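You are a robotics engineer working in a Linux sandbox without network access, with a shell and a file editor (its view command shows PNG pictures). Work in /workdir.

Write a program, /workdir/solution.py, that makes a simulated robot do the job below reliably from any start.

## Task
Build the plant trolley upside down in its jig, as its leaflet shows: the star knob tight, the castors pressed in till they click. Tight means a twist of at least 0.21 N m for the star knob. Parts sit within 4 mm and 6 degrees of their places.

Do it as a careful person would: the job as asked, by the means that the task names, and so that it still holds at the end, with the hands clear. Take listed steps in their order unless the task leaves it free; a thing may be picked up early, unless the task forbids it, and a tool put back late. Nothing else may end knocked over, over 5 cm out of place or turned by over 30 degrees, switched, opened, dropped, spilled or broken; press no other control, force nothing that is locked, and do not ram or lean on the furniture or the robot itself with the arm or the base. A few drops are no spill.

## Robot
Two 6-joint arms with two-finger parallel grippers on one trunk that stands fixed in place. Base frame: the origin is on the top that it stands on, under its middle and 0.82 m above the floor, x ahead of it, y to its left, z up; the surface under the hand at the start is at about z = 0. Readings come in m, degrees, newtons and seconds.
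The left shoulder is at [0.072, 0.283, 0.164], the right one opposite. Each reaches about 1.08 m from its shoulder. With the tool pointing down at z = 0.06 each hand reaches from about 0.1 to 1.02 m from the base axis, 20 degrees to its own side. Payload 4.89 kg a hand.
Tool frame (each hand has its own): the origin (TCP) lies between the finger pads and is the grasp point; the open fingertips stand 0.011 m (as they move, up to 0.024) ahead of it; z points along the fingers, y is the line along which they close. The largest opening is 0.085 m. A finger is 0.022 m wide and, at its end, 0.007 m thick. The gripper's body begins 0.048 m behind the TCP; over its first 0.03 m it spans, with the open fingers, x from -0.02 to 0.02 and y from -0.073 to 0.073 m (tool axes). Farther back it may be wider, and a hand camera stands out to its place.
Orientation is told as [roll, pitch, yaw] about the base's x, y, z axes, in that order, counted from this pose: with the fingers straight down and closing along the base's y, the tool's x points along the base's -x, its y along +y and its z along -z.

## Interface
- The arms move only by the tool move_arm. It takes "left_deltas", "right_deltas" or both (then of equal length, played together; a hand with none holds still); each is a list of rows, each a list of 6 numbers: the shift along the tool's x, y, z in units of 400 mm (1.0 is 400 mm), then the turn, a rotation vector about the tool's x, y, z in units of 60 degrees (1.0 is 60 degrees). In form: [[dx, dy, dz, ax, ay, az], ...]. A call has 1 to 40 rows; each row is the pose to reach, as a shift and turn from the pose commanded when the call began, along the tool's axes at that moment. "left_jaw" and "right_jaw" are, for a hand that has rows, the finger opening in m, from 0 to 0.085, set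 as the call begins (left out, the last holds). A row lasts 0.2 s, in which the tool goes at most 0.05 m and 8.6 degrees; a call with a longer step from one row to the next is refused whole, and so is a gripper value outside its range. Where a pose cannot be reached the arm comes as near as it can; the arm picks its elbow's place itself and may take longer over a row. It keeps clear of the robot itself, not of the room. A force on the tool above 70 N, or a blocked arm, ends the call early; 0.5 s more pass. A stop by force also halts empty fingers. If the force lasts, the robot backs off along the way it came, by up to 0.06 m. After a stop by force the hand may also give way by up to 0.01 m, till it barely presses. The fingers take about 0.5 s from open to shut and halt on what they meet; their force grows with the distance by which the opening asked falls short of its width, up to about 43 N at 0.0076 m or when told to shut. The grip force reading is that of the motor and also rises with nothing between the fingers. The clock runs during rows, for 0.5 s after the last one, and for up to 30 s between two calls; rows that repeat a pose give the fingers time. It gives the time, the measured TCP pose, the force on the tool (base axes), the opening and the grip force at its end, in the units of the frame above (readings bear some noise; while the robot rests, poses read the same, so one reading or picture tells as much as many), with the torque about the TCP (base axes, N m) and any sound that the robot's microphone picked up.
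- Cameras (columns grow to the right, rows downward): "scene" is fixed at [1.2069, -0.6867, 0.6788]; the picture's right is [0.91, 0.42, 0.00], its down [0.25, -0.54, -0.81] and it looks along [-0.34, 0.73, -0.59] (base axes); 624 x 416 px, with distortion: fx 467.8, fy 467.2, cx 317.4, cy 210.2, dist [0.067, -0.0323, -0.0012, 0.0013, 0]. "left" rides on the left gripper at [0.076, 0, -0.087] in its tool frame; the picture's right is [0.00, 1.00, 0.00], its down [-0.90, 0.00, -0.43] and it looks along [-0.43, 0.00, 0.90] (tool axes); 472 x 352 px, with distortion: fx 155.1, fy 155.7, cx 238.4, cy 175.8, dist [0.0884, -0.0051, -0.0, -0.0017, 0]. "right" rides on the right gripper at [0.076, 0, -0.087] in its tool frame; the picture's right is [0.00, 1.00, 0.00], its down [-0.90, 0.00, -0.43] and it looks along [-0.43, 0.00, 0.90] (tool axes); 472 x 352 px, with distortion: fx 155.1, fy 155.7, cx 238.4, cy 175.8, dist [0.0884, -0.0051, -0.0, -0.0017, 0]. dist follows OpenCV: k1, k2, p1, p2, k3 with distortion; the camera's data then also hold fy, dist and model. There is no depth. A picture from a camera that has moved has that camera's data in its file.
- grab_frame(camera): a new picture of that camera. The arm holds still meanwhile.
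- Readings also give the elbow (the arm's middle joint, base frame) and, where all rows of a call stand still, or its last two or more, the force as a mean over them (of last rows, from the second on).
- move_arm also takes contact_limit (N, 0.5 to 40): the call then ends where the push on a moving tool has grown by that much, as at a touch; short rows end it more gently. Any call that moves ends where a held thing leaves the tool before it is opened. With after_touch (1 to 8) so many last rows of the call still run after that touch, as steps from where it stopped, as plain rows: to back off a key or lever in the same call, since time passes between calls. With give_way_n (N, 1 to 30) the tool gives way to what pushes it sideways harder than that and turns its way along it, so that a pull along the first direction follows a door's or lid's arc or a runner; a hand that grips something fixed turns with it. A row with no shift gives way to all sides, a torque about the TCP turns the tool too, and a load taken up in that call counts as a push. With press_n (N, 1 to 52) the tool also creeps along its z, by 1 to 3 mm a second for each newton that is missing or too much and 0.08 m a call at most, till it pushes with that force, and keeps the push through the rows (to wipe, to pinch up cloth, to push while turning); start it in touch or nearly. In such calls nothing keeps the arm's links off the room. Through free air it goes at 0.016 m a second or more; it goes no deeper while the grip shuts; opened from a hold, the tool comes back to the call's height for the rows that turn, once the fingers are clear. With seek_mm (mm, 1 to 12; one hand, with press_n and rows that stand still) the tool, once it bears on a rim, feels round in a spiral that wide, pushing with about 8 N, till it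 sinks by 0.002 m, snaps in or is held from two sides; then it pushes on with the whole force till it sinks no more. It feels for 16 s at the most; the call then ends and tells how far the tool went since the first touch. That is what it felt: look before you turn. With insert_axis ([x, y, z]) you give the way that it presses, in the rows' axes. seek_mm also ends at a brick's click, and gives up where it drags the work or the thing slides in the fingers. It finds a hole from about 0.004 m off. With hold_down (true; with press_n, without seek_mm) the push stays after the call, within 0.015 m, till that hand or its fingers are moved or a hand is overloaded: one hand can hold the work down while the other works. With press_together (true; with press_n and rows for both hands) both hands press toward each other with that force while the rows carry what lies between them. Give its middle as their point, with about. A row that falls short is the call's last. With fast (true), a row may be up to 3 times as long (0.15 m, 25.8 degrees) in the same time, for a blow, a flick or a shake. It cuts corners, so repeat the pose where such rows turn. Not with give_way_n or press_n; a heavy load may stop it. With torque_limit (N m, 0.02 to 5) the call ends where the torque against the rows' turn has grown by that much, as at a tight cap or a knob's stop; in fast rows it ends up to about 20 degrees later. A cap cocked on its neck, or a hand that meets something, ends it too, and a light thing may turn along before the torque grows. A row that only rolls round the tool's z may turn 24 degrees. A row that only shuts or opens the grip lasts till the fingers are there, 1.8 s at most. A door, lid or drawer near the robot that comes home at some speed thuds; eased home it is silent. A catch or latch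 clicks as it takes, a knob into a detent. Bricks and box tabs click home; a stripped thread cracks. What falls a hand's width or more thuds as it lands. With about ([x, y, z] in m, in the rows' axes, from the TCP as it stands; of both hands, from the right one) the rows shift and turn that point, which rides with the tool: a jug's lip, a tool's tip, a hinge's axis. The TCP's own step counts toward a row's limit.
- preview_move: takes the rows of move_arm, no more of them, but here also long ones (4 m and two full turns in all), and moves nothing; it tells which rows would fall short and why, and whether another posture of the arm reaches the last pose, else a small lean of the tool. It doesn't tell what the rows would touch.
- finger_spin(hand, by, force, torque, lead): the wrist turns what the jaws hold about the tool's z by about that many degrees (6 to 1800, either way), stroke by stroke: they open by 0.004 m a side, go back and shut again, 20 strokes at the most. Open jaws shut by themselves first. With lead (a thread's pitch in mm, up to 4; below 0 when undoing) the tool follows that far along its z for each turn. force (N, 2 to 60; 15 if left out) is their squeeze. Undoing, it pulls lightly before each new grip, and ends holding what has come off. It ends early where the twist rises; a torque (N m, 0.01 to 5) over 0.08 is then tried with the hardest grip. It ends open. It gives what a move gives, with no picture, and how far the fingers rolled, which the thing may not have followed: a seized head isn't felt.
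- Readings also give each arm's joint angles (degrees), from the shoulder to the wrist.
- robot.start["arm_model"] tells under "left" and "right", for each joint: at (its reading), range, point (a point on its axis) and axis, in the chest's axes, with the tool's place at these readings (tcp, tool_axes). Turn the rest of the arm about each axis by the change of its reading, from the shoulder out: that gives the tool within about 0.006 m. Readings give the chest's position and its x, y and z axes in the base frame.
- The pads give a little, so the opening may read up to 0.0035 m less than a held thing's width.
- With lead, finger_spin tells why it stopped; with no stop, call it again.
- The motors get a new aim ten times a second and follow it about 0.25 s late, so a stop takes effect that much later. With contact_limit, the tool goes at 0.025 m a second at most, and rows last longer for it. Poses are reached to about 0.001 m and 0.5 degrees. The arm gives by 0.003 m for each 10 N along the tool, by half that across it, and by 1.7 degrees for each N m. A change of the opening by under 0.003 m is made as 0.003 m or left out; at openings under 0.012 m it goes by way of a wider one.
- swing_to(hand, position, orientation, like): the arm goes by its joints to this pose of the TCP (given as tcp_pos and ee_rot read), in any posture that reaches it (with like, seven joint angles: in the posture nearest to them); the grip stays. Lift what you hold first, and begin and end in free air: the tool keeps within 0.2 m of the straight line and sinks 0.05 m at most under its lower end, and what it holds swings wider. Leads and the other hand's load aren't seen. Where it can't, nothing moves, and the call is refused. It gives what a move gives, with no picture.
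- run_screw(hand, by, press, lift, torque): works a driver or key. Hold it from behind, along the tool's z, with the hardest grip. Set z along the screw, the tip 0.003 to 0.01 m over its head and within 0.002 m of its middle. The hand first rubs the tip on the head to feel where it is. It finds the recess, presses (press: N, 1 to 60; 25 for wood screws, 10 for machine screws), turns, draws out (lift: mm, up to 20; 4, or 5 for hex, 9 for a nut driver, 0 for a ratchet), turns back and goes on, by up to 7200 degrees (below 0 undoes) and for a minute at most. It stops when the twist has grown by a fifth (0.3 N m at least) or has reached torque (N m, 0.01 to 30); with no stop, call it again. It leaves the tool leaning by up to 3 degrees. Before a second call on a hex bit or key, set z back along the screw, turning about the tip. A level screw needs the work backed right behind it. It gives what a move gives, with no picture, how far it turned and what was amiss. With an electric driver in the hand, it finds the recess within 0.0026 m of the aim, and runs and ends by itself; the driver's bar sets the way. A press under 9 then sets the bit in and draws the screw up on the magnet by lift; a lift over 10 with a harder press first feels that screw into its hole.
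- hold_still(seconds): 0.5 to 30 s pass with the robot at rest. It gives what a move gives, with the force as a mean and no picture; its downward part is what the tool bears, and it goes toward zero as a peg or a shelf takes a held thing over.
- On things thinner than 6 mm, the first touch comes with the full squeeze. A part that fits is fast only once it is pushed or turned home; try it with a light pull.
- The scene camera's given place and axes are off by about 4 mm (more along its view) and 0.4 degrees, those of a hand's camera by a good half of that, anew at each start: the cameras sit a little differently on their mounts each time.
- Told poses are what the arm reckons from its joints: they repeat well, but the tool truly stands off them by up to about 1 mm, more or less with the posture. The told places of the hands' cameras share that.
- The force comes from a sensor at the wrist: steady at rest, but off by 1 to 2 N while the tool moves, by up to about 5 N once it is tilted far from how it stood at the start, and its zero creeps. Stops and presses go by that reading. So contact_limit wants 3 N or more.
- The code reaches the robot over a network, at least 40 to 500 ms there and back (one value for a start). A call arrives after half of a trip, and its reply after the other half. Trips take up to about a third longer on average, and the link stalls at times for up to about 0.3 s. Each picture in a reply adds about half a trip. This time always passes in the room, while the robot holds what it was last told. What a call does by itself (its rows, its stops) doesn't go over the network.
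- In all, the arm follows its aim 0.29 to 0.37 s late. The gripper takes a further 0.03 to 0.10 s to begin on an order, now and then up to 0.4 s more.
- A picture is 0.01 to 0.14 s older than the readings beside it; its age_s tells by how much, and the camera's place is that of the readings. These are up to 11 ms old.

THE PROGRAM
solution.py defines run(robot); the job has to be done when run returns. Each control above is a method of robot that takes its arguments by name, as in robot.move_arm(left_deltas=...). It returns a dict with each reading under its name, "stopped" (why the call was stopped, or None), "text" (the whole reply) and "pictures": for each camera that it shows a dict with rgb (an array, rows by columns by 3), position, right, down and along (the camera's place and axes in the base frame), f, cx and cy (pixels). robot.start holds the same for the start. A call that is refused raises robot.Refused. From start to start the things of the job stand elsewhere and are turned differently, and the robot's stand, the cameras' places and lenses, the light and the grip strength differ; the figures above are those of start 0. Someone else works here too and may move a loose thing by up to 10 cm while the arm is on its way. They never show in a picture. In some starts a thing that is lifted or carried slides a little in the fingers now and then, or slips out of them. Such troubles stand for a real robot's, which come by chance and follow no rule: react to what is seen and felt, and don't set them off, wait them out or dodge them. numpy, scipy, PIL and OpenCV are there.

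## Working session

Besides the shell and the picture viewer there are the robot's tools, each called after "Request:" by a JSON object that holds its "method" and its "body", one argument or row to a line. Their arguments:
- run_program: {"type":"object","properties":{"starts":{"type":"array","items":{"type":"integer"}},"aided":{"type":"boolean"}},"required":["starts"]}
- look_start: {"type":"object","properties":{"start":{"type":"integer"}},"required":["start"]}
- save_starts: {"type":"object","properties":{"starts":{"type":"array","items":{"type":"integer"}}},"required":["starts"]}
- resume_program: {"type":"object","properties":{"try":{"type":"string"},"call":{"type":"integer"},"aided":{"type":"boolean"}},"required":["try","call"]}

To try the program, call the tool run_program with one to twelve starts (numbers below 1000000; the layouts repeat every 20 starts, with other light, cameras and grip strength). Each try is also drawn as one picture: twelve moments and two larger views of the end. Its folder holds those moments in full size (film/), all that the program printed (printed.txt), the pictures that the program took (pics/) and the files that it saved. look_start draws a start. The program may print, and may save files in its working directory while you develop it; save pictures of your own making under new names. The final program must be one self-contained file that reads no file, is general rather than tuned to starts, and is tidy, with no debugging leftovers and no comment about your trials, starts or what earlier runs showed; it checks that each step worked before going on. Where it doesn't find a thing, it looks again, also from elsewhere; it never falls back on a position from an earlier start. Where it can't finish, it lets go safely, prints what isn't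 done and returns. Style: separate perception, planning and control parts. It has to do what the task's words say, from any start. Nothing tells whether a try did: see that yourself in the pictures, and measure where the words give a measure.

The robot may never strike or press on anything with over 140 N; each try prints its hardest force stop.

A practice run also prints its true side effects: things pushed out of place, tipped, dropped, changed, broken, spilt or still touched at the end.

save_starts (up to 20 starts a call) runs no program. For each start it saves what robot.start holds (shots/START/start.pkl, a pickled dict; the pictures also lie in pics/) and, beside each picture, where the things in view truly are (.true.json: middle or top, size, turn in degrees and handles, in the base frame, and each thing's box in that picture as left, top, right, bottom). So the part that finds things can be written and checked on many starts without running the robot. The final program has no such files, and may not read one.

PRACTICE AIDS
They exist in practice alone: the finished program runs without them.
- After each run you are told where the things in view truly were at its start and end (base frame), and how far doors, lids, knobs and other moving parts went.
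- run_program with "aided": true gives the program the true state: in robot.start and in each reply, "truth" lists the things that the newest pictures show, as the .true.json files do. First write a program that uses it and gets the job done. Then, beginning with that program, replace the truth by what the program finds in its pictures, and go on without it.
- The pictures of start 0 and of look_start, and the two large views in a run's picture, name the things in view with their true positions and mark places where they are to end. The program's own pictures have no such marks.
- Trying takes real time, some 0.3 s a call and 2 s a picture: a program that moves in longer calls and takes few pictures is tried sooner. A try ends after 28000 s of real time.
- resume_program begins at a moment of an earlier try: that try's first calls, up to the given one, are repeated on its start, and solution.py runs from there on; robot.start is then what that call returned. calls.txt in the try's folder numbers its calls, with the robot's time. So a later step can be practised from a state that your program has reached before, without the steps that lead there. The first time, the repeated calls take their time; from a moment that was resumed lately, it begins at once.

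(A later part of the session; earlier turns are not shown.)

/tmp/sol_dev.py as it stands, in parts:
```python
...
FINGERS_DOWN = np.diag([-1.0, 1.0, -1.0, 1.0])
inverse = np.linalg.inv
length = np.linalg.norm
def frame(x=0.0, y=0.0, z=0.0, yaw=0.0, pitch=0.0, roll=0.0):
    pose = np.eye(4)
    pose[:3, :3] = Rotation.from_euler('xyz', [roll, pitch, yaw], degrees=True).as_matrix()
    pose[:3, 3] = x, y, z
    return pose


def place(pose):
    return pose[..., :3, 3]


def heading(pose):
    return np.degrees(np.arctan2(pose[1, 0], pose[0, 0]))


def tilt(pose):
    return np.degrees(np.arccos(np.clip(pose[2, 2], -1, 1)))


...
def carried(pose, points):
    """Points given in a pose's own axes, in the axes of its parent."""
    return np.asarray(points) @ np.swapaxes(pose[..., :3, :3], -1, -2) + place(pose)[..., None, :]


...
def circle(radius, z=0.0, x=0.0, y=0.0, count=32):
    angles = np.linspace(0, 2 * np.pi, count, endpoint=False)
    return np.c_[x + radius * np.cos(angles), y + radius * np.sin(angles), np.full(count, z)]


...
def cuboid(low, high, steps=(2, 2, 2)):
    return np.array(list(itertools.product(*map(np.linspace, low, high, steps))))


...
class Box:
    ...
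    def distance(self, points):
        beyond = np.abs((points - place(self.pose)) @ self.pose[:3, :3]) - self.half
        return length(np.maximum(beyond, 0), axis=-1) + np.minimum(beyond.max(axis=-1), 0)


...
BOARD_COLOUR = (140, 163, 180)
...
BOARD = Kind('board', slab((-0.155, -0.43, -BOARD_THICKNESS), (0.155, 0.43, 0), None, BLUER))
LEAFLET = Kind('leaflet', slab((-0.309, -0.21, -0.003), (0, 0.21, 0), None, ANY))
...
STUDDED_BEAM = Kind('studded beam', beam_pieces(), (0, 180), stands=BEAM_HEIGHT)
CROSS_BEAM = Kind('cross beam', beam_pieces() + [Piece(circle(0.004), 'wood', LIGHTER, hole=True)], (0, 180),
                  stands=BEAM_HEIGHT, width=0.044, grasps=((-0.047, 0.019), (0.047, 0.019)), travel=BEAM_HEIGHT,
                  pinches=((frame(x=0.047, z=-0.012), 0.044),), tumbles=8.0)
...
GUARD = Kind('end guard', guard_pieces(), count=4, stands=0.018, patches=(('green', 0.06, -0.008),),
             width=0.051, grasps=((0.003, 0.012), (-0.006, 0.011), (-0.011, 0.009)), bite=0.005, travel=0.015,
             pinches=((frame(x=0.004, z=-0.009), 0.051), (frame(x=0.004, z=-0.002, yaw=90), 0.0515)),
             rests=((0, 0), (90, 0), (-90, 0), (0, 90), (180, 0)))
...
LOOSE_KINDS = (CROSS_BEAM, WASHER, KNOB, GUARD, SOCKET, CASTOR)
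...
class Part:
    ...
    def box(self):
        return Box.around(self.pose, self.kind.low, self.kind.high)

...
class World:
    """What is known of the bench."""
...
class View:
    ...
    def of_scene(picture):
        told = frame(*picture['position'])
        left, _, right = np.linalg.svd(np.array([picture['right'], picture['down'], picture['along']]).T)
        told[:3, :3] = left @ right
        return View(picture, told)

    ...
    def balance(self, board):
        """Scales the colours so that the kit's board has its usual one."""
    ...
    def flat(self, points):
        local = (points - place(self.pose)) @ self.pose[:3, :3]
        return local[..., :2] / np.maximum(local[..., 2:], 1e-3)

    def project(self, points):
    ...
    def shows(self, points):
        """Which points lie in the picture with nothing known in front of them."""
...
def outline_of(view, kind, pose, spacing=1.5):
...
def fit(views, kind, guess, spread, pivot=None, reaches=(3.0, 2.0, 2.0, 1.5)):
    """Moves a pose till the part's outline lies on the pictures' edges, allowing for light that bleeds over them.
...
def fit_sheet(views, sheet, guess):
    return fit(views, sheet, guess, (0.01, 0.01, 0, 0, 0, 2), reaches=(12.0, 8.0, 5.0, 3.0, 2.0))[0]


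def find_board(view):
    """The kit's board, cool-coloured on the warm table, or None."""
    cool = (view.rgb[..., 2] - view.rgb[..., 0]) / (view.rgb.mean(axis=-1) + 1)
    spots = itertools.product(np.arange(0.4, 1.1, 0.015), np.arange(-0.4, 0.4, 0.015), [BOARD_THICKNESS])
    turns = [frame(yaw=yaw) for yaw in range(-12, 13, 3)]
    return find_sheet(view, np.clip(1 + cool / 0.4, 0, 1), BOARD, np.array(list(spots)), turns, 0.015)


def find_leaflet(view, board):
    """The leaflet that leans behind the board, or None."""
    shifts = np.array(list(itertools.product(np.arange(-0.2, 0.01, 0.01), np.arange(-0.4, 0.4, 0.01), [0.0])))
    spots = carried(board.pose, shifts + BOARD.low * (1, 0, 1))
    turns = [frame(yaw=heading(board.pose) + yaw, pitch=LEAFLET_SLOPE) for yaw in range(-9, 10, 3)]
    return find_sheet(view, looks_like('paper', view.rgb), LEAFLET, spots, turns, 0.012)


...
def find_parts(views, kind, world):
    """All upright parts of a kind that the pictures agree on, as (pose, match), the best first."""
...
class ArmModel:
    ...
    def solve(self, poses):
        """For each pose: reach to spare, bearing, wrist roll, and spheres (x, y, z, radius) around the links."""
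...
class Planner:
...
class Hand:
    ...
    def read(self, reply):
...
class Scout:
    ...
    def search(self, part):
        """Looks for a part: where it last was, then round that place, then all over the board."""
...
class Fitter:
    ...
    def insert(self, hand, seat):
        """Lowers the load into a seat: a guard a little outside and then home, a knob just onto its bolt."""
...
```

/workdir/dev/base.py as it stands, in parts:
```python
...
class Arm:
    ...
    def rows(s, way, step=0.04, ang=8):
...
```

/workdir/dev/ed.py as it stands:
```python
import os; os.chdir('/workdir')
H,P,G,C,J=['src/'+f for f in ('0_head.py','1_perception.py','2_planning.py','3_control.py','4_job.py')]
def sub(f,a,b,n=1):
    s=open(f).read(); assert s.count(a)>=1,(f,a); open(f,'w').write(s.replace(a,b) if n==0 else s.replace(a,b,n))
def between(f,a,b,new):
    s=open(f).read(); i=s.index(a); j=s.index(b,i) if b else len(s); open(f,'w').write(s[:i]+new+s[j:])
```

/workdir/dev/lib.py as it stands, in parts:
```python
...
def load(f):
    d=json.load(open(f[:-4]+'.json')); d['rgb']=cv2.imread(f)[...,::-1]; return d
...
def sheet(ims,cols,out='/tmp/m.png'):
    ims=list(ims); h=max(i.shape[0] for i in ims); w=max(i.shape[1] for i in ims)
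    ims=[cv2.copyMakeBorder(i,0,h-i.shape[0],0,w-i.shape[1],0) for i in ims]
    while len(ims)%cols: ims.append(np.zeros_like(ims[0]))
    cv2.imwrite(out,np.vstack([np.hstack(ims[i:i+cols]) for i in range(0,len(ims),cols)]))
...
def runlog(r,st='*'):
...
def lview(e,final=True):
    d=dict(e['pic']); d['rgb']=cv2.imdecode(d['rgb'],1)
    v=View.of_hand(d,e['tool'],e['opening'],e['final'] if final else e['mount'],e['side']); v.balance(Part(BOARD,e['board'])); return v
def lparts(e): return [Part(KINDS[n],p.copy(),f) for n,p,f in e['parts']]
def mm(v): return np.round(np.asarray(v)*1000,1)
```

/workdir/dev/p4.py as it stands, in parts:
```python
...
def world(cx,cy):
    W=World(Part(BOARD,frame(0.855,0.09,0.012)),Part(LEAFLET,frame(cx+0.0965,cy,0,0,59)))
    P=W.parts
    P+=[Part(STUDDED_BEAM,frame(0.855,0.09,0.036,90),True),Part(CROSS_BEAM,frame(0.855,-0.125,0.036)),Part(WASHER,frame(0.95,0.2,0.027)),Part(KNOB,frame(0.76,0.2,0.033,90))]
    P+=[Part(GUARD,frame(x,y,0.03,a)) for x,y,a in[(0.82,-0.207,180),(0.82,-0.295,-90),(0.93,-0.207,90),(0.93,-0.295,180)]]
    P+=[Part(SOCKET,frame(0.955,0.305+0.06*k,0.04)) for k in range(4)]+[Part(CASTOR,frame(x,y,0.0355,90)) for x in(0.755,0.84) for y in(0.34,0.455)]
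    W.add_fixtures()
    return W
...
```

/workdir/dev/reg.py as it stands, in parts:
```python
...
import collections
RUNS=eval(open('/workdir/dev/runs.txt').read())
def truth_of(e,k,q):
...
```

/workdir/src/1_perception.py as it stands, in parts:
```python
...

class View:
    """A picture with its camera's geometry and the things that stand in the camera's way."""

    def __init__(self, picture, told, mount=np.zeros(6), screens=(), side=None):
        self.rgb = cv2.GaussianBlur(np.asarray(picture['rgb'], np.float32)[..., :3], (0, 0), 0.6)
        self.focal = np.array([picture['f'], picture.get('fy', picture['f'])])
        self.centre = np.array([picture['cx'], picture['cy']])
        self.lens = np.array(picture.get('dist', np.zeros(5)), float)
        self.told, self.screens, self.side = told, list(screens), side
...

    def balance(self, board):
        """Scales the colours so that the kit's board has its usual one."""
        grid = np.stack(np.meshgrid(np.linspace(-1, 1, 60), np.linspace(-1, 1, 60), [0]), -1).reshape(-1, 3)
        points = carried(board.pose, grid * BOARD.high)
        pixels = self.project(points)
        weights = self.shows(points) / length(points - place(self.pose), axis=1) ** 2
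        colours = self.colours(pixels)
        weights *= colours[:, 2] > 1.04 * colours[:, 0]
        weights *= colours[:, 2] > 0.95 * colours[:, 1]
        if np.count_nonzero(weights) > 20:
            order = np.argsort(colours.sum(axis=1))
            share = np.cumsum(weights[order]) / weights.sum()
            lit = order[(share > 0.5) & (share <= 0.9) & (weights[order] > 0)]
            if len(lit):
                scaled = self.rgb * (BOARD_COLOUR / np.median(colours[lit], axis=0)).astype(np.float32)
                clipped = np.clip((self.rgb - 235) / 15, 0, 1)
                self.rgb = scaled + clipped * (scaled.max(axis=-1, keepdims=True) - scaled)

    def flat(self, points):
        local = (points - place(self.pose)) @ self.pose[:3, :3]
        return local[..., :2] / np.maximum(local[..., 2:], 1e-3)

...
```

```bash
cd /workdir && cat > /tmp/e.py <<'E'
import sys; sys.path.insert(0,'/workdir/dev')
from ed import *
between(P,'    def balance(self, board):','    def flat(self','''    def balance(self, board):
        """Scales the colours so that the lit parts of the kit's board, the bluest thing there, have its usual one."""
        points = carried(board.pose, cuboid(BOARD.low * (1, 1, 0), BOARD.high, (60, 60, 1)))
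        points = points[self.shows(points)]
        if len(points) > 20:
            colours, areas = self.colours(self.project(points)) + 1, length(points - place(self.pose), axis=1) ** -2
            blueness = np.log(colours) @ (-0.5, -0.5, 1.0)
            bare = blueness > quantile(blueness, areas, 0.8) - 0.05
            colours, light = colours[bare], colours[bare].sum(axis=1)
            lit = (light >= quantile(light, areas[bare], 0.5)) & (light <= quantile(light, areas[bare], 0.9))
            scaled = self.rgb * (BOARD_COLOUR / np.median(colours[lit], axis=0)).astype(np.float32)
            clipped = np.clip((self.rgb - 235) / 15, 0, 1)
            self.rgb = scaled + clipped * (scaled.max(axis=-1, keepdims=True) - scaled)

''')
sub(P,'''class View:''','''def quantile(values, weights, share):
    order = np.argsort(values)
    return values[order][np.searchsorted(np.cumsum(weights[order]), share * weights.sum())]


class View:''')
E
python3 /tmp/e.py; cat dev/reg.py; cat dev/held.py; cat dev/s12.py
```

```text
from lib import *
import collections
RUNS=eval(open('/workdir/dev/runs.txt').read())
def truth_of(e,k,q):
    ts=[t for t in e['truth'] if t['name']==NAMES[k.name]]; c=carried(q,[k.middle])[0]
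    t=min(ts,key=lambda t:length(np.array(t['centre'])-c),default=None)
    return None if t is None or length(np.array(t['centre'])[:2]-c[:2])>0.012 else np.array(t['centre'])-c
acc=collections.defaultdict(list); low=[]
for r,st in RUNS:
    rows=[]
    for e in runlog(r,st):
        if e['tag'] not in('pick','put','finish'): continue
        P=lparts(e); v=lview(e)
        if e['load']:
            p=P[e['load'][0]]; p.pose=e['tool']@e['load'][1]
            pivot=frame(*place(e['tool']@frame(z=0.015)))@shifted(e['tool'],-place(e['tool']))
            q,m=fit([v],p.kind,p.pose,(0.001,0.002,0.0003,0.2,0.5,0.3),pivot,(5.,4.,3.,2.,1.5)); rows.append(('held '+p.kind.name,e,m,truth_of(e,p.kind,q)))
            if not e['seat']: continue
            tag='seat '; p=P[e['seat'][0]]
        else: p=P[e['part']]; tag=e['tag']+' '
        w=v.among([o for o in P if o is not p and p.box.distance(place(o.pose))<0.15])
        q,m=fit([w],p.kind,sweep(w,p.kind,p.pose,0.005,range(0,72,8) if p.kind is KNOB else (0,)),LEVEL_SPREAD); rows.append((tag+p.kind.name,e,m,truth_of(e,p.kind,q)))
    off={s:np.median([d for _,e,m,d in rows if d is not None and e['side']==s] or [np.zeros(3)],axis=0) for s in SIDES}
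    print(r,st,{s:mm(o) for s,o in off.items()})
    for n,e,m,d in rows:
        if d is None: continue
        err=length((d-off[e['side']])[:2])*1000; acc[n].append((m,err))
        if m<0.55 or err>2.2: low.append('%s/%s:%d %s %.2f %.1f'%(r,st,e['n'],n,m,err))
for n,a in sorted(acc.items()):
    a=np.array(a); print('%-20s n %2d match min %.2f mean %.2f  err mean %.2f max %.1f'%(n,len(a),a[:,0].min(),a[:,0].mean(),a[:,1].mean(),a[:,1].max()))
print('; '.join(low))
from lib import *
import time, collections
RUNS=eval(open('/workdir/dev/runs.txt').read()); ims=[]; n=0; rng=np.random.default_rng(0); inject='inj' in sys.argv; acc=collections.defaultdict(list)
for r,st in RUNS:
    A=None
    for e in runlog(r,st):
        if not e['load']: continue
        P=lparts(e); v=lview(e); p=P[e['load'][0]]; hold=e['load'][1].copy(); tool=e['tool']; w=p.kind.width
        if e['tag']=='grip': A=find_gripped(v,tool,Load(p,hold,w)); continue
        n+=1; hold,ma=A or find_gripped(v,tool,Load(p,hold,w))
        h=find_held(v,tool,Load(p,hold,w,ma)); nom=DEBUG[0]
        slid=tilt(inverse(hold)@h)>4 or length(place(h)-place(hold))>0.007
        b=max(DEBUG[1:] or DEBUG,key=lambda i:i[0]); q=tool@h; m=max(i[0] for i in DEBUG)
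        ts=[t for t in e['truth'] if t['name']==NAMES[p.kind.name]]; c=carried(q,[p.kind.middle])[0]; t=min(ts,key=lambda t:length(np.array(t['centre'])-c),default=dict(centre=c,tilt=0))
        f=lambda h:'%s %3.0f'%(mm(carried(h,[p.kind.middle])[0]-carried(hold,[p.kind.middle])[0]),np.degrees(Rotation.from_matrix(h[:3,:3]@hold[:3,:3].T).as_rotvec()[1]))
        it=inverse(tool)
        if inject:
            if ma<0.45 or slid: continue
            for _ in range(2):
                s=rng.uniform(0,{'castor':0.02,'washer':0.002,'socket':0.005,'star knob':0.008}.get(p.kind.name,0.01)); tip=rng.uniform(-25,25)*_; piv=it@between_pads(tool)
                wrong=inverse(piv@frame(z=s,pitch=tip)@inverse(piv))@h
                g=find_held(v,tool,Load(p,wrong,w,ma)); d=length(place(g)-place(h))*1000,tilt(inverse(g)@h)
                acc[p.kind.name].append('%.0f/%.0f'%(s*1000,tip)+('>%.0f/%.0f!'%d if d[0]>2.5 or d[1]>5 else ''))
            continue
        if slid or len(DEBUG)>1 or length(np.array(t['centre'])-c)>0.004:
            print('%d/%d:%d %-10s %s A %.2f nom %.2f %s | alt %.2f %s | true-est %s tilt %d/%.0f'%(r,st,e['n'],p.kind.name,'SLID' if slid else '    ',ma,nom[0]-0.17,f(it@nom[1]),b[0],f(it@b[1]),mm(np.array(t['centre'])-c),t['tilt'],tilt(q)))
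            ims.append(overlay(v,[(p.kind.whole,q)],5,30,label='%d:%d %.2f'%(st,e['n'],m)))
print(n)
for k,a in acc.items(): print(k,' '.join(a))
if ims: sheet(ims,5)
from lib import *
for r,st,ns in((18,107,(336,338,349,361)),(18,109,(333,337)),(14,101,(323,)),(17,106,(334,413))):
    L=runlog(r,st)
    for n in ns:
        e=[e for e in L if e['n']==n][0]; v=lview(e); tool=e['tool']; p=lparts(e)[e['load'][0]]
        ts=[t for t in e['truth'] if t['name']=='twin castor']; t=min(ts,key=lambda t:length(np.array(t['centre'])-place(tool)))
        T=frame(*t['centre'],t['yaw'],pitch=t['tilt'])@frame(*-CASTOR.middle)
        a=[x for x in L if x['n']<n and x['tag']=='grip']
        h0,m=find_gripped(lview(a[-1]),a[-1]['tool'],Load(p,a[-1]['load'][1],0)) if a else (e['load'][1],0.8)
        h=find_held(v,tool,Load(p,h0,0.038,m)); it=inverse(tool)
        tip=lambda q:mm(carried(inverse(T)@q,[(0,0,-0.02)])[0]+(0,0,0.02))
        best=tool@h; s=np.array([i[0] for i in DEBUG]); tw=np.array([twist_between(best,i[1]) for i in DEBUG])
        out=[]
        for sx,sp,rs in((0.001,6,(3,2,2,1.5,1.5,1.)),(0.002,8,(3,2,2,1.5,1.5,1.)),(0.003,10,(3.,3.,2.,2.,2.))):
            piv=shifted(between_pads(tool),Part(CASTOR,best).middle-place(between_pads(tool)))
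            out.append(tip(fit([v],CASTOR.whole,best,(sx,0.0005,0.003,0.2,sp,0.3),piv,rs)[0]))
        piv=shifted(between_pads(tool),Part(CASTOR,best).middle-place(between_pads(tool)))
        out.append(tip(fit([v],CASTOR,best,(0.002,0.0005,0.003,0.2,8,0.3),piv,(3.,3.,2.,2.,2.))[0]))
        print(st,n,tip(best),*out)
```

```bash
cd /workdir/dev && echo "[(14,100),(14,101),(14,102),(14,103),(15,104),(17,105),(17,106),(18,107),(18,108),(18,109),(18,110),(19,111),(19,112),(19,113),(19,114),(19,116),(20,117),(20,118),(20,119),(20,120)]" > runs.txt && cat > sv.py <<'E'
from lib import *
from p4 import world
import time
RUNS=eval(open('/workdir/dev/runs.txt').read())[int(sys.argv[1])::int(sys.argv[2])]
TRUE=world(0.58,0.1).parts
for r,st in RUNS:
    L=runlog(r,st); E=[]
    for e in L:
        if e['tag'] not in('scan','calibrate','survey') or e['parts']: break
        E.append(e)
    e=[e for e in L if e['parts']][0]; W=World(Part(BOARD,e['board']),Part(LEAFLET,e['leaflet'])); V=[lview(e) for e in E[:8]]; out=[]; t0=time.time()
    for kind in LOOSE_KINDS:
        T=[p for p in TRUE if p.kind is kind or kind is CROSS_BEAM and p.kind is STUDDED_BEAM]; F=find_parts(V,kind,W)
        near=lambda q,p:length(place(q)[:2]-place(p.pose)[:2])<0.006
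        good=[max([m for q,m in F if near(q,p)],default=0) for p in T]
        bad=[(round(m,2),np.round(place(q)[:2],2).tolist()) for q,m in F if not any(p.box.distance(Part(kind,q).middle)<0.005 for p in TRUE)]
        out.append('%s %.2f%s'%(kind.name[:6],min(good),' BAD%s'%bad[:1] if bad else ''))
    print(r,st,len(E),' | '.join(out),'%.0fs'%(time.time()-t0),flush=True)
E
export OMP_NUM_THREADS=1; (timeout 570 python3 sv.py 0 2 > /tmp/a.txt 2>&1 & timeout 570 python3 sv.py 1 2 > /tmp/b.txt 2>&1; wait); cat /tmp/a.txt /tmp/b.txt | sort
```

```text
14 100 0 cross  0.00 | washer 0.00 | star k 0.00 | end gu 0.00 | socket 0.00 | castor 0.00 0s
14 101 0 cross  0.00 | washer 0.00 | star k 0.00 | end gu 0.00 | socket 0.00 | castor 0.00 0s
14 102 0 cross  0.00 | washer 0.00 | star k 0.00 | end gu 0.00 | socket 0.00 | castor 0.00 0s
14 103 0 cross  0.00 | washer 0.00 | star k 0.00 | end gu 0.00 | socket 0.00 | castor 0.00 0s
15 104 0 cross  0.00 | washer 0.00 | star k 0.00 | end gu 0.00 | socket 0.00 | castor 0.00 0s
17 105 14 cross  0.97 | washer 0.93 BAD[(0.58, [0.99, 0.06])] | star k 0.87 | end gu 0.84 | socket 0.79 BAD[(0.65, [0.98, 0.05])] | castor 0.74 78s
17 106 14 cross  1.00 | washer 0.92 BAD[(0.55, [0.99, 0.1])] | star k 0.87 | end gu 0.86 | socket 0.85 BAD[(0.69, [0.98, 0.04])] | castor 0.78 81s
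18 107 14 cross  0.95 | washer 0.93 BAD[(0.54, [0.98, 0.1])] | star k 0.89 | end gu 0.83 | socket 0.81 BAD[(0.7, [0.98, 0.04])] | castor 0.75 82s
18 108 14 cross  0.99 | washer 0.93 BAD[(0.52, [0.99, 0.01])] | star k 0.86 | end gu 0.87 | socket 0.91 BAD[(0.66, [0.98, 0.09])] | castor 0.77 81s
18 109 14 cross  0.95 | washer 0.91 BAD[(0.53, [0.98, 0.11])] | star k 0.85 | end gu 0.80 | socket 0.86 BAD[(0.66, [0.98, 0.04])] | castor 0.82 81s
18 110 14 cross  0.92 | washer 0.93 BAD[(0.5, [0.98, 0.12])] | star k 0.89 | end gu 0.80 | socket 0.86 BAD[(0.66, [0.98, 0.08])] | castor 0.76 82s
19 111 14 cross  0.97 | washer 0.93 BAD[(0.56, [0.98, 0.1])] | star k 0.86 | end gu 0.80 | socket 0.86 BAD[(0.72, [0.98, 0.04])] | castor 0.76 92s
19 112 14 cross  0.99 | washer 0.93 BAD[(0.55, [0.71, -0.45])] | star k 0.87 | end gu 0.91 | socket 0.87 BAD[(0.64, [0.98, 0.11])] | castor 0.62 89s
19 113 14 cross  0.96 | washer 0.93 BAD[(0.55, [0.99, 0.01])] | star k 0.87 | end gu 0.83 | socket 0.79 BAD[(0.66, [0.98, 0.05])] | castor 0.80 91s
19 114 14 cross  0.96 | washer 0.93 BAD[(0.51, [0.98, 0.01])] | star k 0.85 | end gu 0.89 | socket 0.87 BAD[(0.68, [0.98, 0.11])] | castor 0.70 85s
19 116 14 cross  0.95 | washer 0.93 BAD[(0.53, [0.98, 0.12])] | star k 0.82 | end gu 0.75 | socket 0.87 BAD[(0.64, [0.98, 0.09])] | castor 0.73 84s
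20 117 14 cross  0.96 | washer 0.88 BAD[(0.56, [0.98, 0.1])] | star k 0.87 | end gu 0.76 | socket 0.85 BAD[(0.69, [0.98, 0.1])] | castor 0.78 79s
```

```bash
cd /workdir/dev && cat > s13.py <<'E'
from lib import *
L=runlog(20,120); last=None
for e in L:
    g=sorted([(t['centre'],t['yaw']) for t in e['truth'] if t['name'] in('end guard','cross beam') and t['centre'][2]>0.023 and t['centre'][2]<0.032 and abs(t['centre'][1]-0.09)<0.14])
    if 100<e['n']<400 and g!=last: print(e['n'],e['side'],e['tag'],[(c[0],c[1],y) for c,y in g])
    last=g
for n in (239,366):
    e=[x for x in L if x['n']>n][0]
    print(n,[(p.kind.name[:5],mm(place(p.pose)).tolist(),round(heading(p.pose),1)) for p in lparts(e) if 'beam' in p.kind.name or p.kind is GUARD])
E
python3 s13.py | cut -c1-200; awk -F'[[ ]' '$2>=112 && $2<=150' ../runs/020_start120/log.txt | cut -c1-170
```

```text
105 left finish [(0.855, 0.09, -179.0)]
140 left finish [(0.855, 0.09, -179.0), (0.974, 0.092, 1.0)]
176 left finish [(0.854, 0.209, 90.0), (0.855, 0.09, -179.0), (0.974, 0.092, 1.0)]
184 left grip [(0.855, 0.09, -179.0), (0.855, 0.209, 90.0), (0.974, 0.092, 1.0)]
192 right pick [(0.853, 0.091, -179.0), (0.979, 0.093, 1.0)]
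209 right finish [(0.735, 0.089, -179.0), (0.854, 0.091, -179.0), (0.98, 0.093, 1.0)]
227 right finish [(0.735, 0.089, -179.0), (0.854, -0.029, -90.0), (0.854, 0.091, -179.0), (0.98, 0.093, 1.0)]
254 left grip [(0.732, 0.089, -180.0), (0.854, -0.029, -90.0), (0.854, 0.091, -179.0), (0.98, 0.093, 1.0)]
257 left put [(0.732, 0.089, -180.0), (0.854, -0.029, -90.0), (0.854, 0.091, -179.0)]
265 left finish [(0.732, 0.089, -180.0), (0.854, -0.029, -90.0), (0.854, 0.091, -179.0), (0.973, 0.092, 1.0)]
283 left finish [(0.732, 0.089, 180.0), (0.854, -0.029, -90.0), (0.854, 0.091, -179.0), (0.974, 0.091, 1.0)]
339 left finish [(0.732, 0.089, 180.0), (0.854, -0.029, -90.0), (0.854, 0.091, -179.0), (0.854, 0.21, 90.0), (0.974, 0.091, 1.0)]
382 left put [(0.854, -0.029, -90.0), (0.854, 0.091, -179.0), (0.854, 0.21, 90.0), (0.974, 0.091, 1.0)]
392 left finish [(0.733, 0.089, -180.0), (0.853, 0.091, -179.0), (0.853, 0.21, 90.0), (0.854, -0.029, -90.0), (0.973, 0.092, 1.0)]
239 [('studd', [854.4, 89.7, 36.0], np.float64(90.2)), ('cross', [852.7, 90.8, 36.0], np.float64(-178.7)), ('end g', [976.3, 92.0, 39.0], np.float64(0.6)), ('end g', [854.3, 205.8, 39.0], np.float64(9
366 [('studd', [853.7, 90.6, 36.0], np.float64(89.8)), ('cross', [855.8, 91.0, 36.0], np.float64(-179.5)), ('end g', [970.2, 91.1, 39.0], np.float64(0.6)), ('end g', [853.5, 205.7, 39.0], np.float64(8
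[113 414] gripped 0.77 shift [-1.7  0.5 -0.1] true-est [-1.1 -0.2 -0.1] dyaw -0 dtilt -0
[113 414] gripped w 0.0508
[116 418] held end guard  nom 0.72 best 0.72 shift [0.  0.1 0. ] turn [0. 0. 0.] true-est [ 0.  -0.   0.5] dyaw -0 dtilt -0
[120 424] == plan end guard left [752.1 -12.   30. ] yaw -120 tilt 0 cost 8.5 plain lean 23 -> seat [969.3  89.4  39. ] yaw -0 tilt 0 0s
[123 430] sight end guard True 1.00 moved [-0.6 -1.6  0. ] -0.3 true-est [0.3 0.9 0. ] dyaw 0 dtilt 0
[128 438] gripped 0.92 shift [-0.3 -0.4 -0.2] true-est [-0.2  0.8 -0.1] dyaw 0 dtilt -0
[128 438] gripped w 0.0508
[132 449] held end guard  nom 0.89 best 0.89 shift [-0. -0. -0.] turn [ 0.  0. -0.] true-est [ 0.1 -0.3 -0.1] dyaw -0 dtilt -0
[132 449] sight cross beam True 0.86 moved [1.7 0.8 0. ] 1.0 true-est [-1.1 -0.5 -0. ] dyaw 0 dtilt -0
[135 454] lowered 0.4
[140 458] sight end guard True 0.98 moved [-0.5 -0.8  0. ] 0.0 true-est [-1.3  0.5 -0. ] dyaw 0 dtilt -0
[140 458] == plan end guard right [ 820.4 -295.    30. ] yaw -90 tilt 0 cost 5.0 plain lean 0 -> stop [750.  -10.8  30. ] yaw -90 tilt 0 7s
[144 474] sight end guard True 1.00 moved [-0.2  0.1  0. ] -0.1 true-est [-0.3 -0.3  0. ] dyaw -0 dtilt -0
[149 481] gripped 0.85 shift [ 0.2 -0.3  0. ] true-est [ 0.1 -0.5 -0. ] dyaw -0 dtilt -0
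[149 481] gripped w 0.0508
```

```bash
cd /workdir/dev && cat > lean.py <<'E'
from lib import *
import re
start=pickle.load(open('/workdir/shots/0/start.pkl','rb'))
for r,st in eval(open('runs.txt').read())[4:]:
    L=runlog(r,st) if r>17 else pickle.load(open('/workdir/runs/%03d_start%d/log.pkl'%(r,st),'rb')); e=L[-1]
    f='/workdir/shots/%d/start.pkl'%(st%20)
    W=World(Part(BOARD,e['board']),Part(LEAFLET,e['leaflet'])); P=Planner(start,W); rows=[]
    for line in open('/workdir/runs/%03d_start%d/trace.txt'%(r,st)):
        m=re.search(r'^(\d+) .*?\} \[(.*?)\] \[(.*?)\]',line)
        if not m: continue
        side='left' if 'left' in line.split('}')[0] else 'right'; p=eval(m[2]); ro,pi,ya=eval(m[3]); T=frame(*p,ya,pi,ro)@FINGERS_DOWN
        links=P.arms[side].solve(T[None])[3]; room=(W.leaflet.box.distance(links[...,:3])-links[...,3]).min()
        rows.append((round(room*1e3,1),int(m[1]),side[0],'LEANT'*('leant' in line),np.round(p,3).tolist(),round(180-tilt(T))))
    rows.sort(); print(r,st,'leaflet',mm(place(e['leaflet']))[:2],round(heading(e['leaflet']),1),[x[:4] for x in rows[:3]],rows[0][4:], 'leant:',[x[:2] for x in rows if x[3]])
E
python3 lean.py | sed 's/np.float64//g'; grep "== plan end guard" ../runs/020_start118/log.txt | cut -c1-150
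```

```text
15 104 leaflet [683.6 125.6] 2.4 [((42.6), 257, 'l', ''), ((42.6), 258, 'l', ''), ((42.7), 259, 'l', '')] ([0.946, 0.205, 0.046], 8) leant: []
17 105 leaflet [685.6 125.1] -0.3 [((14.5), 127, 'l', ''), ((16.9), 128, 'l', ''), ((16.9), 129, 'l', '')] ([0.952, 0.091, 0.054], 24) leant: []
17 106 leaflet [688.3  75.2] -1.1 [((10.0), 158, 'l', ''), ((10.0), 159, 'l', ''), ((10.0), 160, 'l', '')] ([0.956, 0.091, 0.054], 23) leant: []
18 107 leaflet [664.8 101. ] 1.0 [((15.2), 124, 'l', ''), ((16.7), 127, 'l', ''), ((16.8), 125, 'l', '')] ([0.957, 0.091, 0.051], 23) leant: []
18 108 leaflet [683.3  45.1] -0.1 [((14.6), 49, 'r', ''), ((14.7), 50, 'r', ''), ((25.1), 140, 'l', '')] ([0.804, 0.09, 0.041], 8) leant: []
18 109 leaflet [690.2 120.2] -1.3 [((10.6), 154, 'l', ''), ((12.6), 155, 'l', ''), ((12.7), 156, 'l', '')] ([0.953, 0.091, 0.054], 23) leant: []
18 110 leaflet [692.3  83.2] -0.3 [((11.8), 124, 'l', ''), ((12.8), 125, 'l', ''), ((12.9), 126, 'l', '')] ([0.953, 0.092, 0.055], 23) leant: []
19 111 leaflet [680.8  76. ] 0.7 [((13.4), 325, 'l', ''), ((14.8), 326, 'l', ''), ((14.8), 327, 'l', '')] ([0.959, 0.091, 0.052], 23) leant: []
19 112 leaflet [677.  67.] 1.0 [((17.1), 284, 'l', ''), ((19.7), 285, 'l', ''), ((19.9), 286, 'l', '')] ([0.96, 0.091, 0.051], 23) leant: []
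19 113 leaflet [691.8  90. ] 0.1 [((-2.1), 310, 'l', 'LEANT'), ((-1.6), 311, 'l', 'LEANT'), ((-1.6), 312, 'l', 'LEANT')] ([0.805, -0.132, 0.048], 27) leant: [((-2.1), 310), ((-1.6), 311), ((-1.6), 312), ((2.7), 313)]
19 114 leaflet [671.3  45.6] -2.9 [((18.0), 187, 'l', ''), ((18.7), 188, 'l', ''), ((18.7), 189, 'l', '')] ([0.958, 0.09, 0.052], 21) leant: []
19 116 leaflet [682.4 147.6] 0.6 [((11.0), 215, 'l', ''), ((12.7), 216, 'l', ''), ((13.3), 217, 'l', '')] ([0.957, 0.092, 0.052], 23) leant: []
20 117 leaflet [679.4  81. ] -2.6 [((10.2), 172, 'l', ''), ((13.2), 175, 'l', ''), ((13.3), 173, 'l', '')] ([0.955, 0.089, 0.054], 23) leant: []
20 118 leaflet [648.9  77. ] 1.3 [((19.6), 163, 'l', 'LEANT'), ((19.6), 164, 'l', 'LEANT'), ((19.6), 165, 'l', 'LEANT')] ([0.964, 0.09, 0.054], 23) leant: [((19.6), 163), ((19.6), 164), ((19.6), 165), ((20.6), 266), ((20.6), 268), ((20.7), 267), ((26.9), 166), ((34.6), 270)]
20 119 leaflet [687.7 135. ] 1.8 [((10.3), 139, 'l', ''), ((11.2), 141, 'l', ''), ((11.2), 142, 'l', '')] ([0.957, 0.092, 0.052], 23) leant: []
20 120 leaflet [682.5  82. ] 1.6 [((11.0), 135, 'l', ''), ((14.1), 137, 'l', ''), ((14.2), 136, 'l', '')] ([0.961, 0.091, 0.052], 23) leant: []
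[118 480] == plan end guard right [ 820.5 -207.9   30. ] yaw 180 tilt 0 cost 10.3 plain lean 0 -> stop [752.4 -12.1  30. ] yaw -120 tilt 0 7s
[133 513] == plan end guard left [753.  -12.9  30. ] yaw -120 tilt 0 cost 6.7 plain lean 23 -> seat [968.7  89.2  39. ] yaw 0 tilt 0 0s
[155 554] == plan end guard left [970.2  90.1  39. ] yaw 1 tilt 0 cost 7.4 plain lean 23 -> seat [970.5  90.4  39. ] yaw 1 tilt 0 0s
[166 569] == plan end guard right [ 820.4 -295.7   30. ] yaw -90 tilt 0 cost 4.9 plain lean 0 -> stop [750.5 -11.6  30. ] yaw -90 tilt 0 8s
[182 606] == plan end guard left [750.9 -11.6  30. ] yaw -90 tilt 0 cost 1.1 plain lean 0 -> seat [854.8 205.8  39. ] yaw 90 tilt 0 0s
[203 646] == plan end guard right [ 930.8 -207.5   30. ] yaw 90 tilt 0 cost 1.6 plain lean 0 -> seat [740.5  88.2  39. ] yaw -179 tilt 0 0s
[222 678] == plan end guard right [ 930.7 -295.5   30. ] yaw 180 tilt 0 cost 3.7 plain lean 8 -> seat [855.8 -25.2  39. ] yaw -90 tilt 0 0s
[260 754] == plan end guard left [980.2  88.8  39. ] yaw -1 tilt 0 cost 8.4 plain lean 25 -> seat [968.9  90.1  39. ] yaw 0 tilt 0 0s
```

```bash
cd /workdir/dev && ls ../shots | tr '\n' ' '; ls ../shots/0 ../shots/0/pics; cat > lf.py <<'E'
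from lib import *
def truth(layout):
    for f in glob.glob('/workdir/shots/%d/**/*.true.json'%layout,recursive=True):
        for t in (lambda d:d if isinstance(d,list) else d.get('things',[]))(json.load(open(f))):
            if 'leaflet' in t['name']: return t
ims=[]
if __name__=='__main__':
  for r,st in eval(open('runs.txt').read())[4:]:
    L=runlog(r,st) if r>17 else None
    if not L: continue
    t=truth(st%20); v=View.of_scene(load('/workdir/runs/%03d_start%d/pics/000_scene.png'%(r,st))); b=find_board(v); v.balance(b); l=find_leaflet(v,b)
    V=[lview(e) for e in L[:14]]; on=inverse(b.pose)@l.pose; B=fit_sheet(V,BOARD,b.pose); p=fit(V,LEAFLET,B@on,(0.002,0.003,0,0,0,0.5))
    err=lambda q:(mm(Part(LEAFLET,q).middle-t['centre'])[:2].tolist(),round(heading(q)-t['yaw']+90,1)) if t else mm(place(q))
    print(r,st,'scene',err(l.pose),'board',mm(place(b.pose)-place(B)),'final',err(p[0]),'%.2f'%p[1],'run',err(L[-1]['leaflet']))
E
python3 lf.py | sed 's/np.float64//g'
```

```text
0 1 10 11 12 13 14 15 16 17 18 19 2 3 4 5 6 7 8 9 ../shots/0:
pics
start.pkl

../shots/0/pics:
000_left.json
000_left.png
000_left.true.json
000_right.json
000_right.png
000_right.true.json
000_scene.json
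000_scene.png
000_scene.true.json
18 107 scene [657.   96.5   0. ] board [-7.8 -2.7  0. ] final [664.8 101.    0. ] 0.60 run [664.8 101.    0. ]
18 108 scene ([28.6, 6.8], (0.1)) board [2.2 5.9 0. ] final ([22.0, -0.6], (-0.1)) 0.66 run ([23.5, -0.8], (-0.1))
18 109 scene ([32.4, 17.8], (0.3)) board [0.5 6.9 0. ] final ([32.2, 10.1], (0.7)) 0.30 run ([32.4, 10.1], (0.7))
18 110 scene [689.6  82.    0. ] board [-1.7 -2.7  0. ] final [691.2  82.7   0. ] 0.29 run [692.3  83.2   0. ]
19 111 scene [682.7  66.8   0. ] board [-2.2 -7.2  0. ] final [680.5  76.1  -0. ] 0.74 run [680.8  76.    0. ]
19 112 scene [665.3  65.4   0. ] board [-10.1  -1.    0. ] final [677.7  67.3  -0. ] 0.40 run [677.  67.   0.]
19 113 scene [694.5  85.2   0. ] board [ 1.4 -2.1  0. ] final [691.2  89.9   0. ] 0.76 run [691.8  90.    0. ]
19 114 scene ([-4.4, -4.9], (-0.0)) board [-13.1   2.7   0. ] final ([9.0, -8.5], (0.3)) 0.39 run ([8.6, -8.4], (0.1))
19 116 scene [674.3 144.7   0. ] board [-8.2  0.4  0. ] final [682.3 147.7   0. ] 0.44 run [682.4 147.6   0. ]
20 117 scene ([12.1, -10.6], (1.3)) board [-5.7 -4.7  0. ] final ([17.4, -2.5], (0.5)) 0.87 run ([17.6, -2.4], (0.4))
20 118 scene ([-11.1, -39.5], (2.3)) board [ -7.4 -12.5   0. ] final ([-2.8, -26.9], (2.3)) 0.06 run ([-2.9, -26.8], (2.3))
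20 119 scene ([18.6, -10.2], (0.5)) board [ 4.5 -3.4  0. ] final ([14.5, -4.1], (0.5)) 0.61 run ([13.9, -4.6], (0.8))
20 120 scene [668.5  70.8   0. ] board [-16.1 -10.3   0. ] final [682.4  82.    0. ] 0.50 run [682.5  82.    0. ]
```

```bash
cd /workdir/dev && cat > lf2.py <<'E'
from lib import *
def true_pose(L):
    t=[t for e in L for t in e['truth'] if 'leaflet' in t['name']][0]; yaw=t['yaw']-90
    return frame(*t['centre'][:2],0,yaw)@frame(x=0.0965,pitch=59)
def draw(v,poses,sc=1):
    im=np.clip(v.rgb,0,255).astype(np.uint8)[...,::-1].copy()
    for p,c in poses:
        o=outline_of(v,LEAFLET,p)
        for q in v.project(carried(p,o.points)): cv2.circle(im,tuple(int(a) for a in q.round()),1,c,-1)
    return im
if __name__=='__main__':
  ims=[]
  for r,st in ((20,118),(18,109),(19,112)):
    L=runlog(r,st); T=true_pose(L)
    v=View.of_scene(load('/workdir/runs/%03d_start%d/pics/000_scene.png'%(r,st))); b=find_board(v); v.balance(b); l=find_leaflet(v,b)
    ims.append(cv2.resize(draw(v,[(T,(0,255,0)),(l.pose,(0,0,255))])[20:196,240:476],None,fx=2,fy=2))
    for i in (1,5): ims.append(draw(lview(L[i]),[(T,(0,255,0)),(L[-1]['leaflet'],(0,0,255))]))
  sheet(ims,3)
E
python3 lf2.py
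```

```text
(no output)
```

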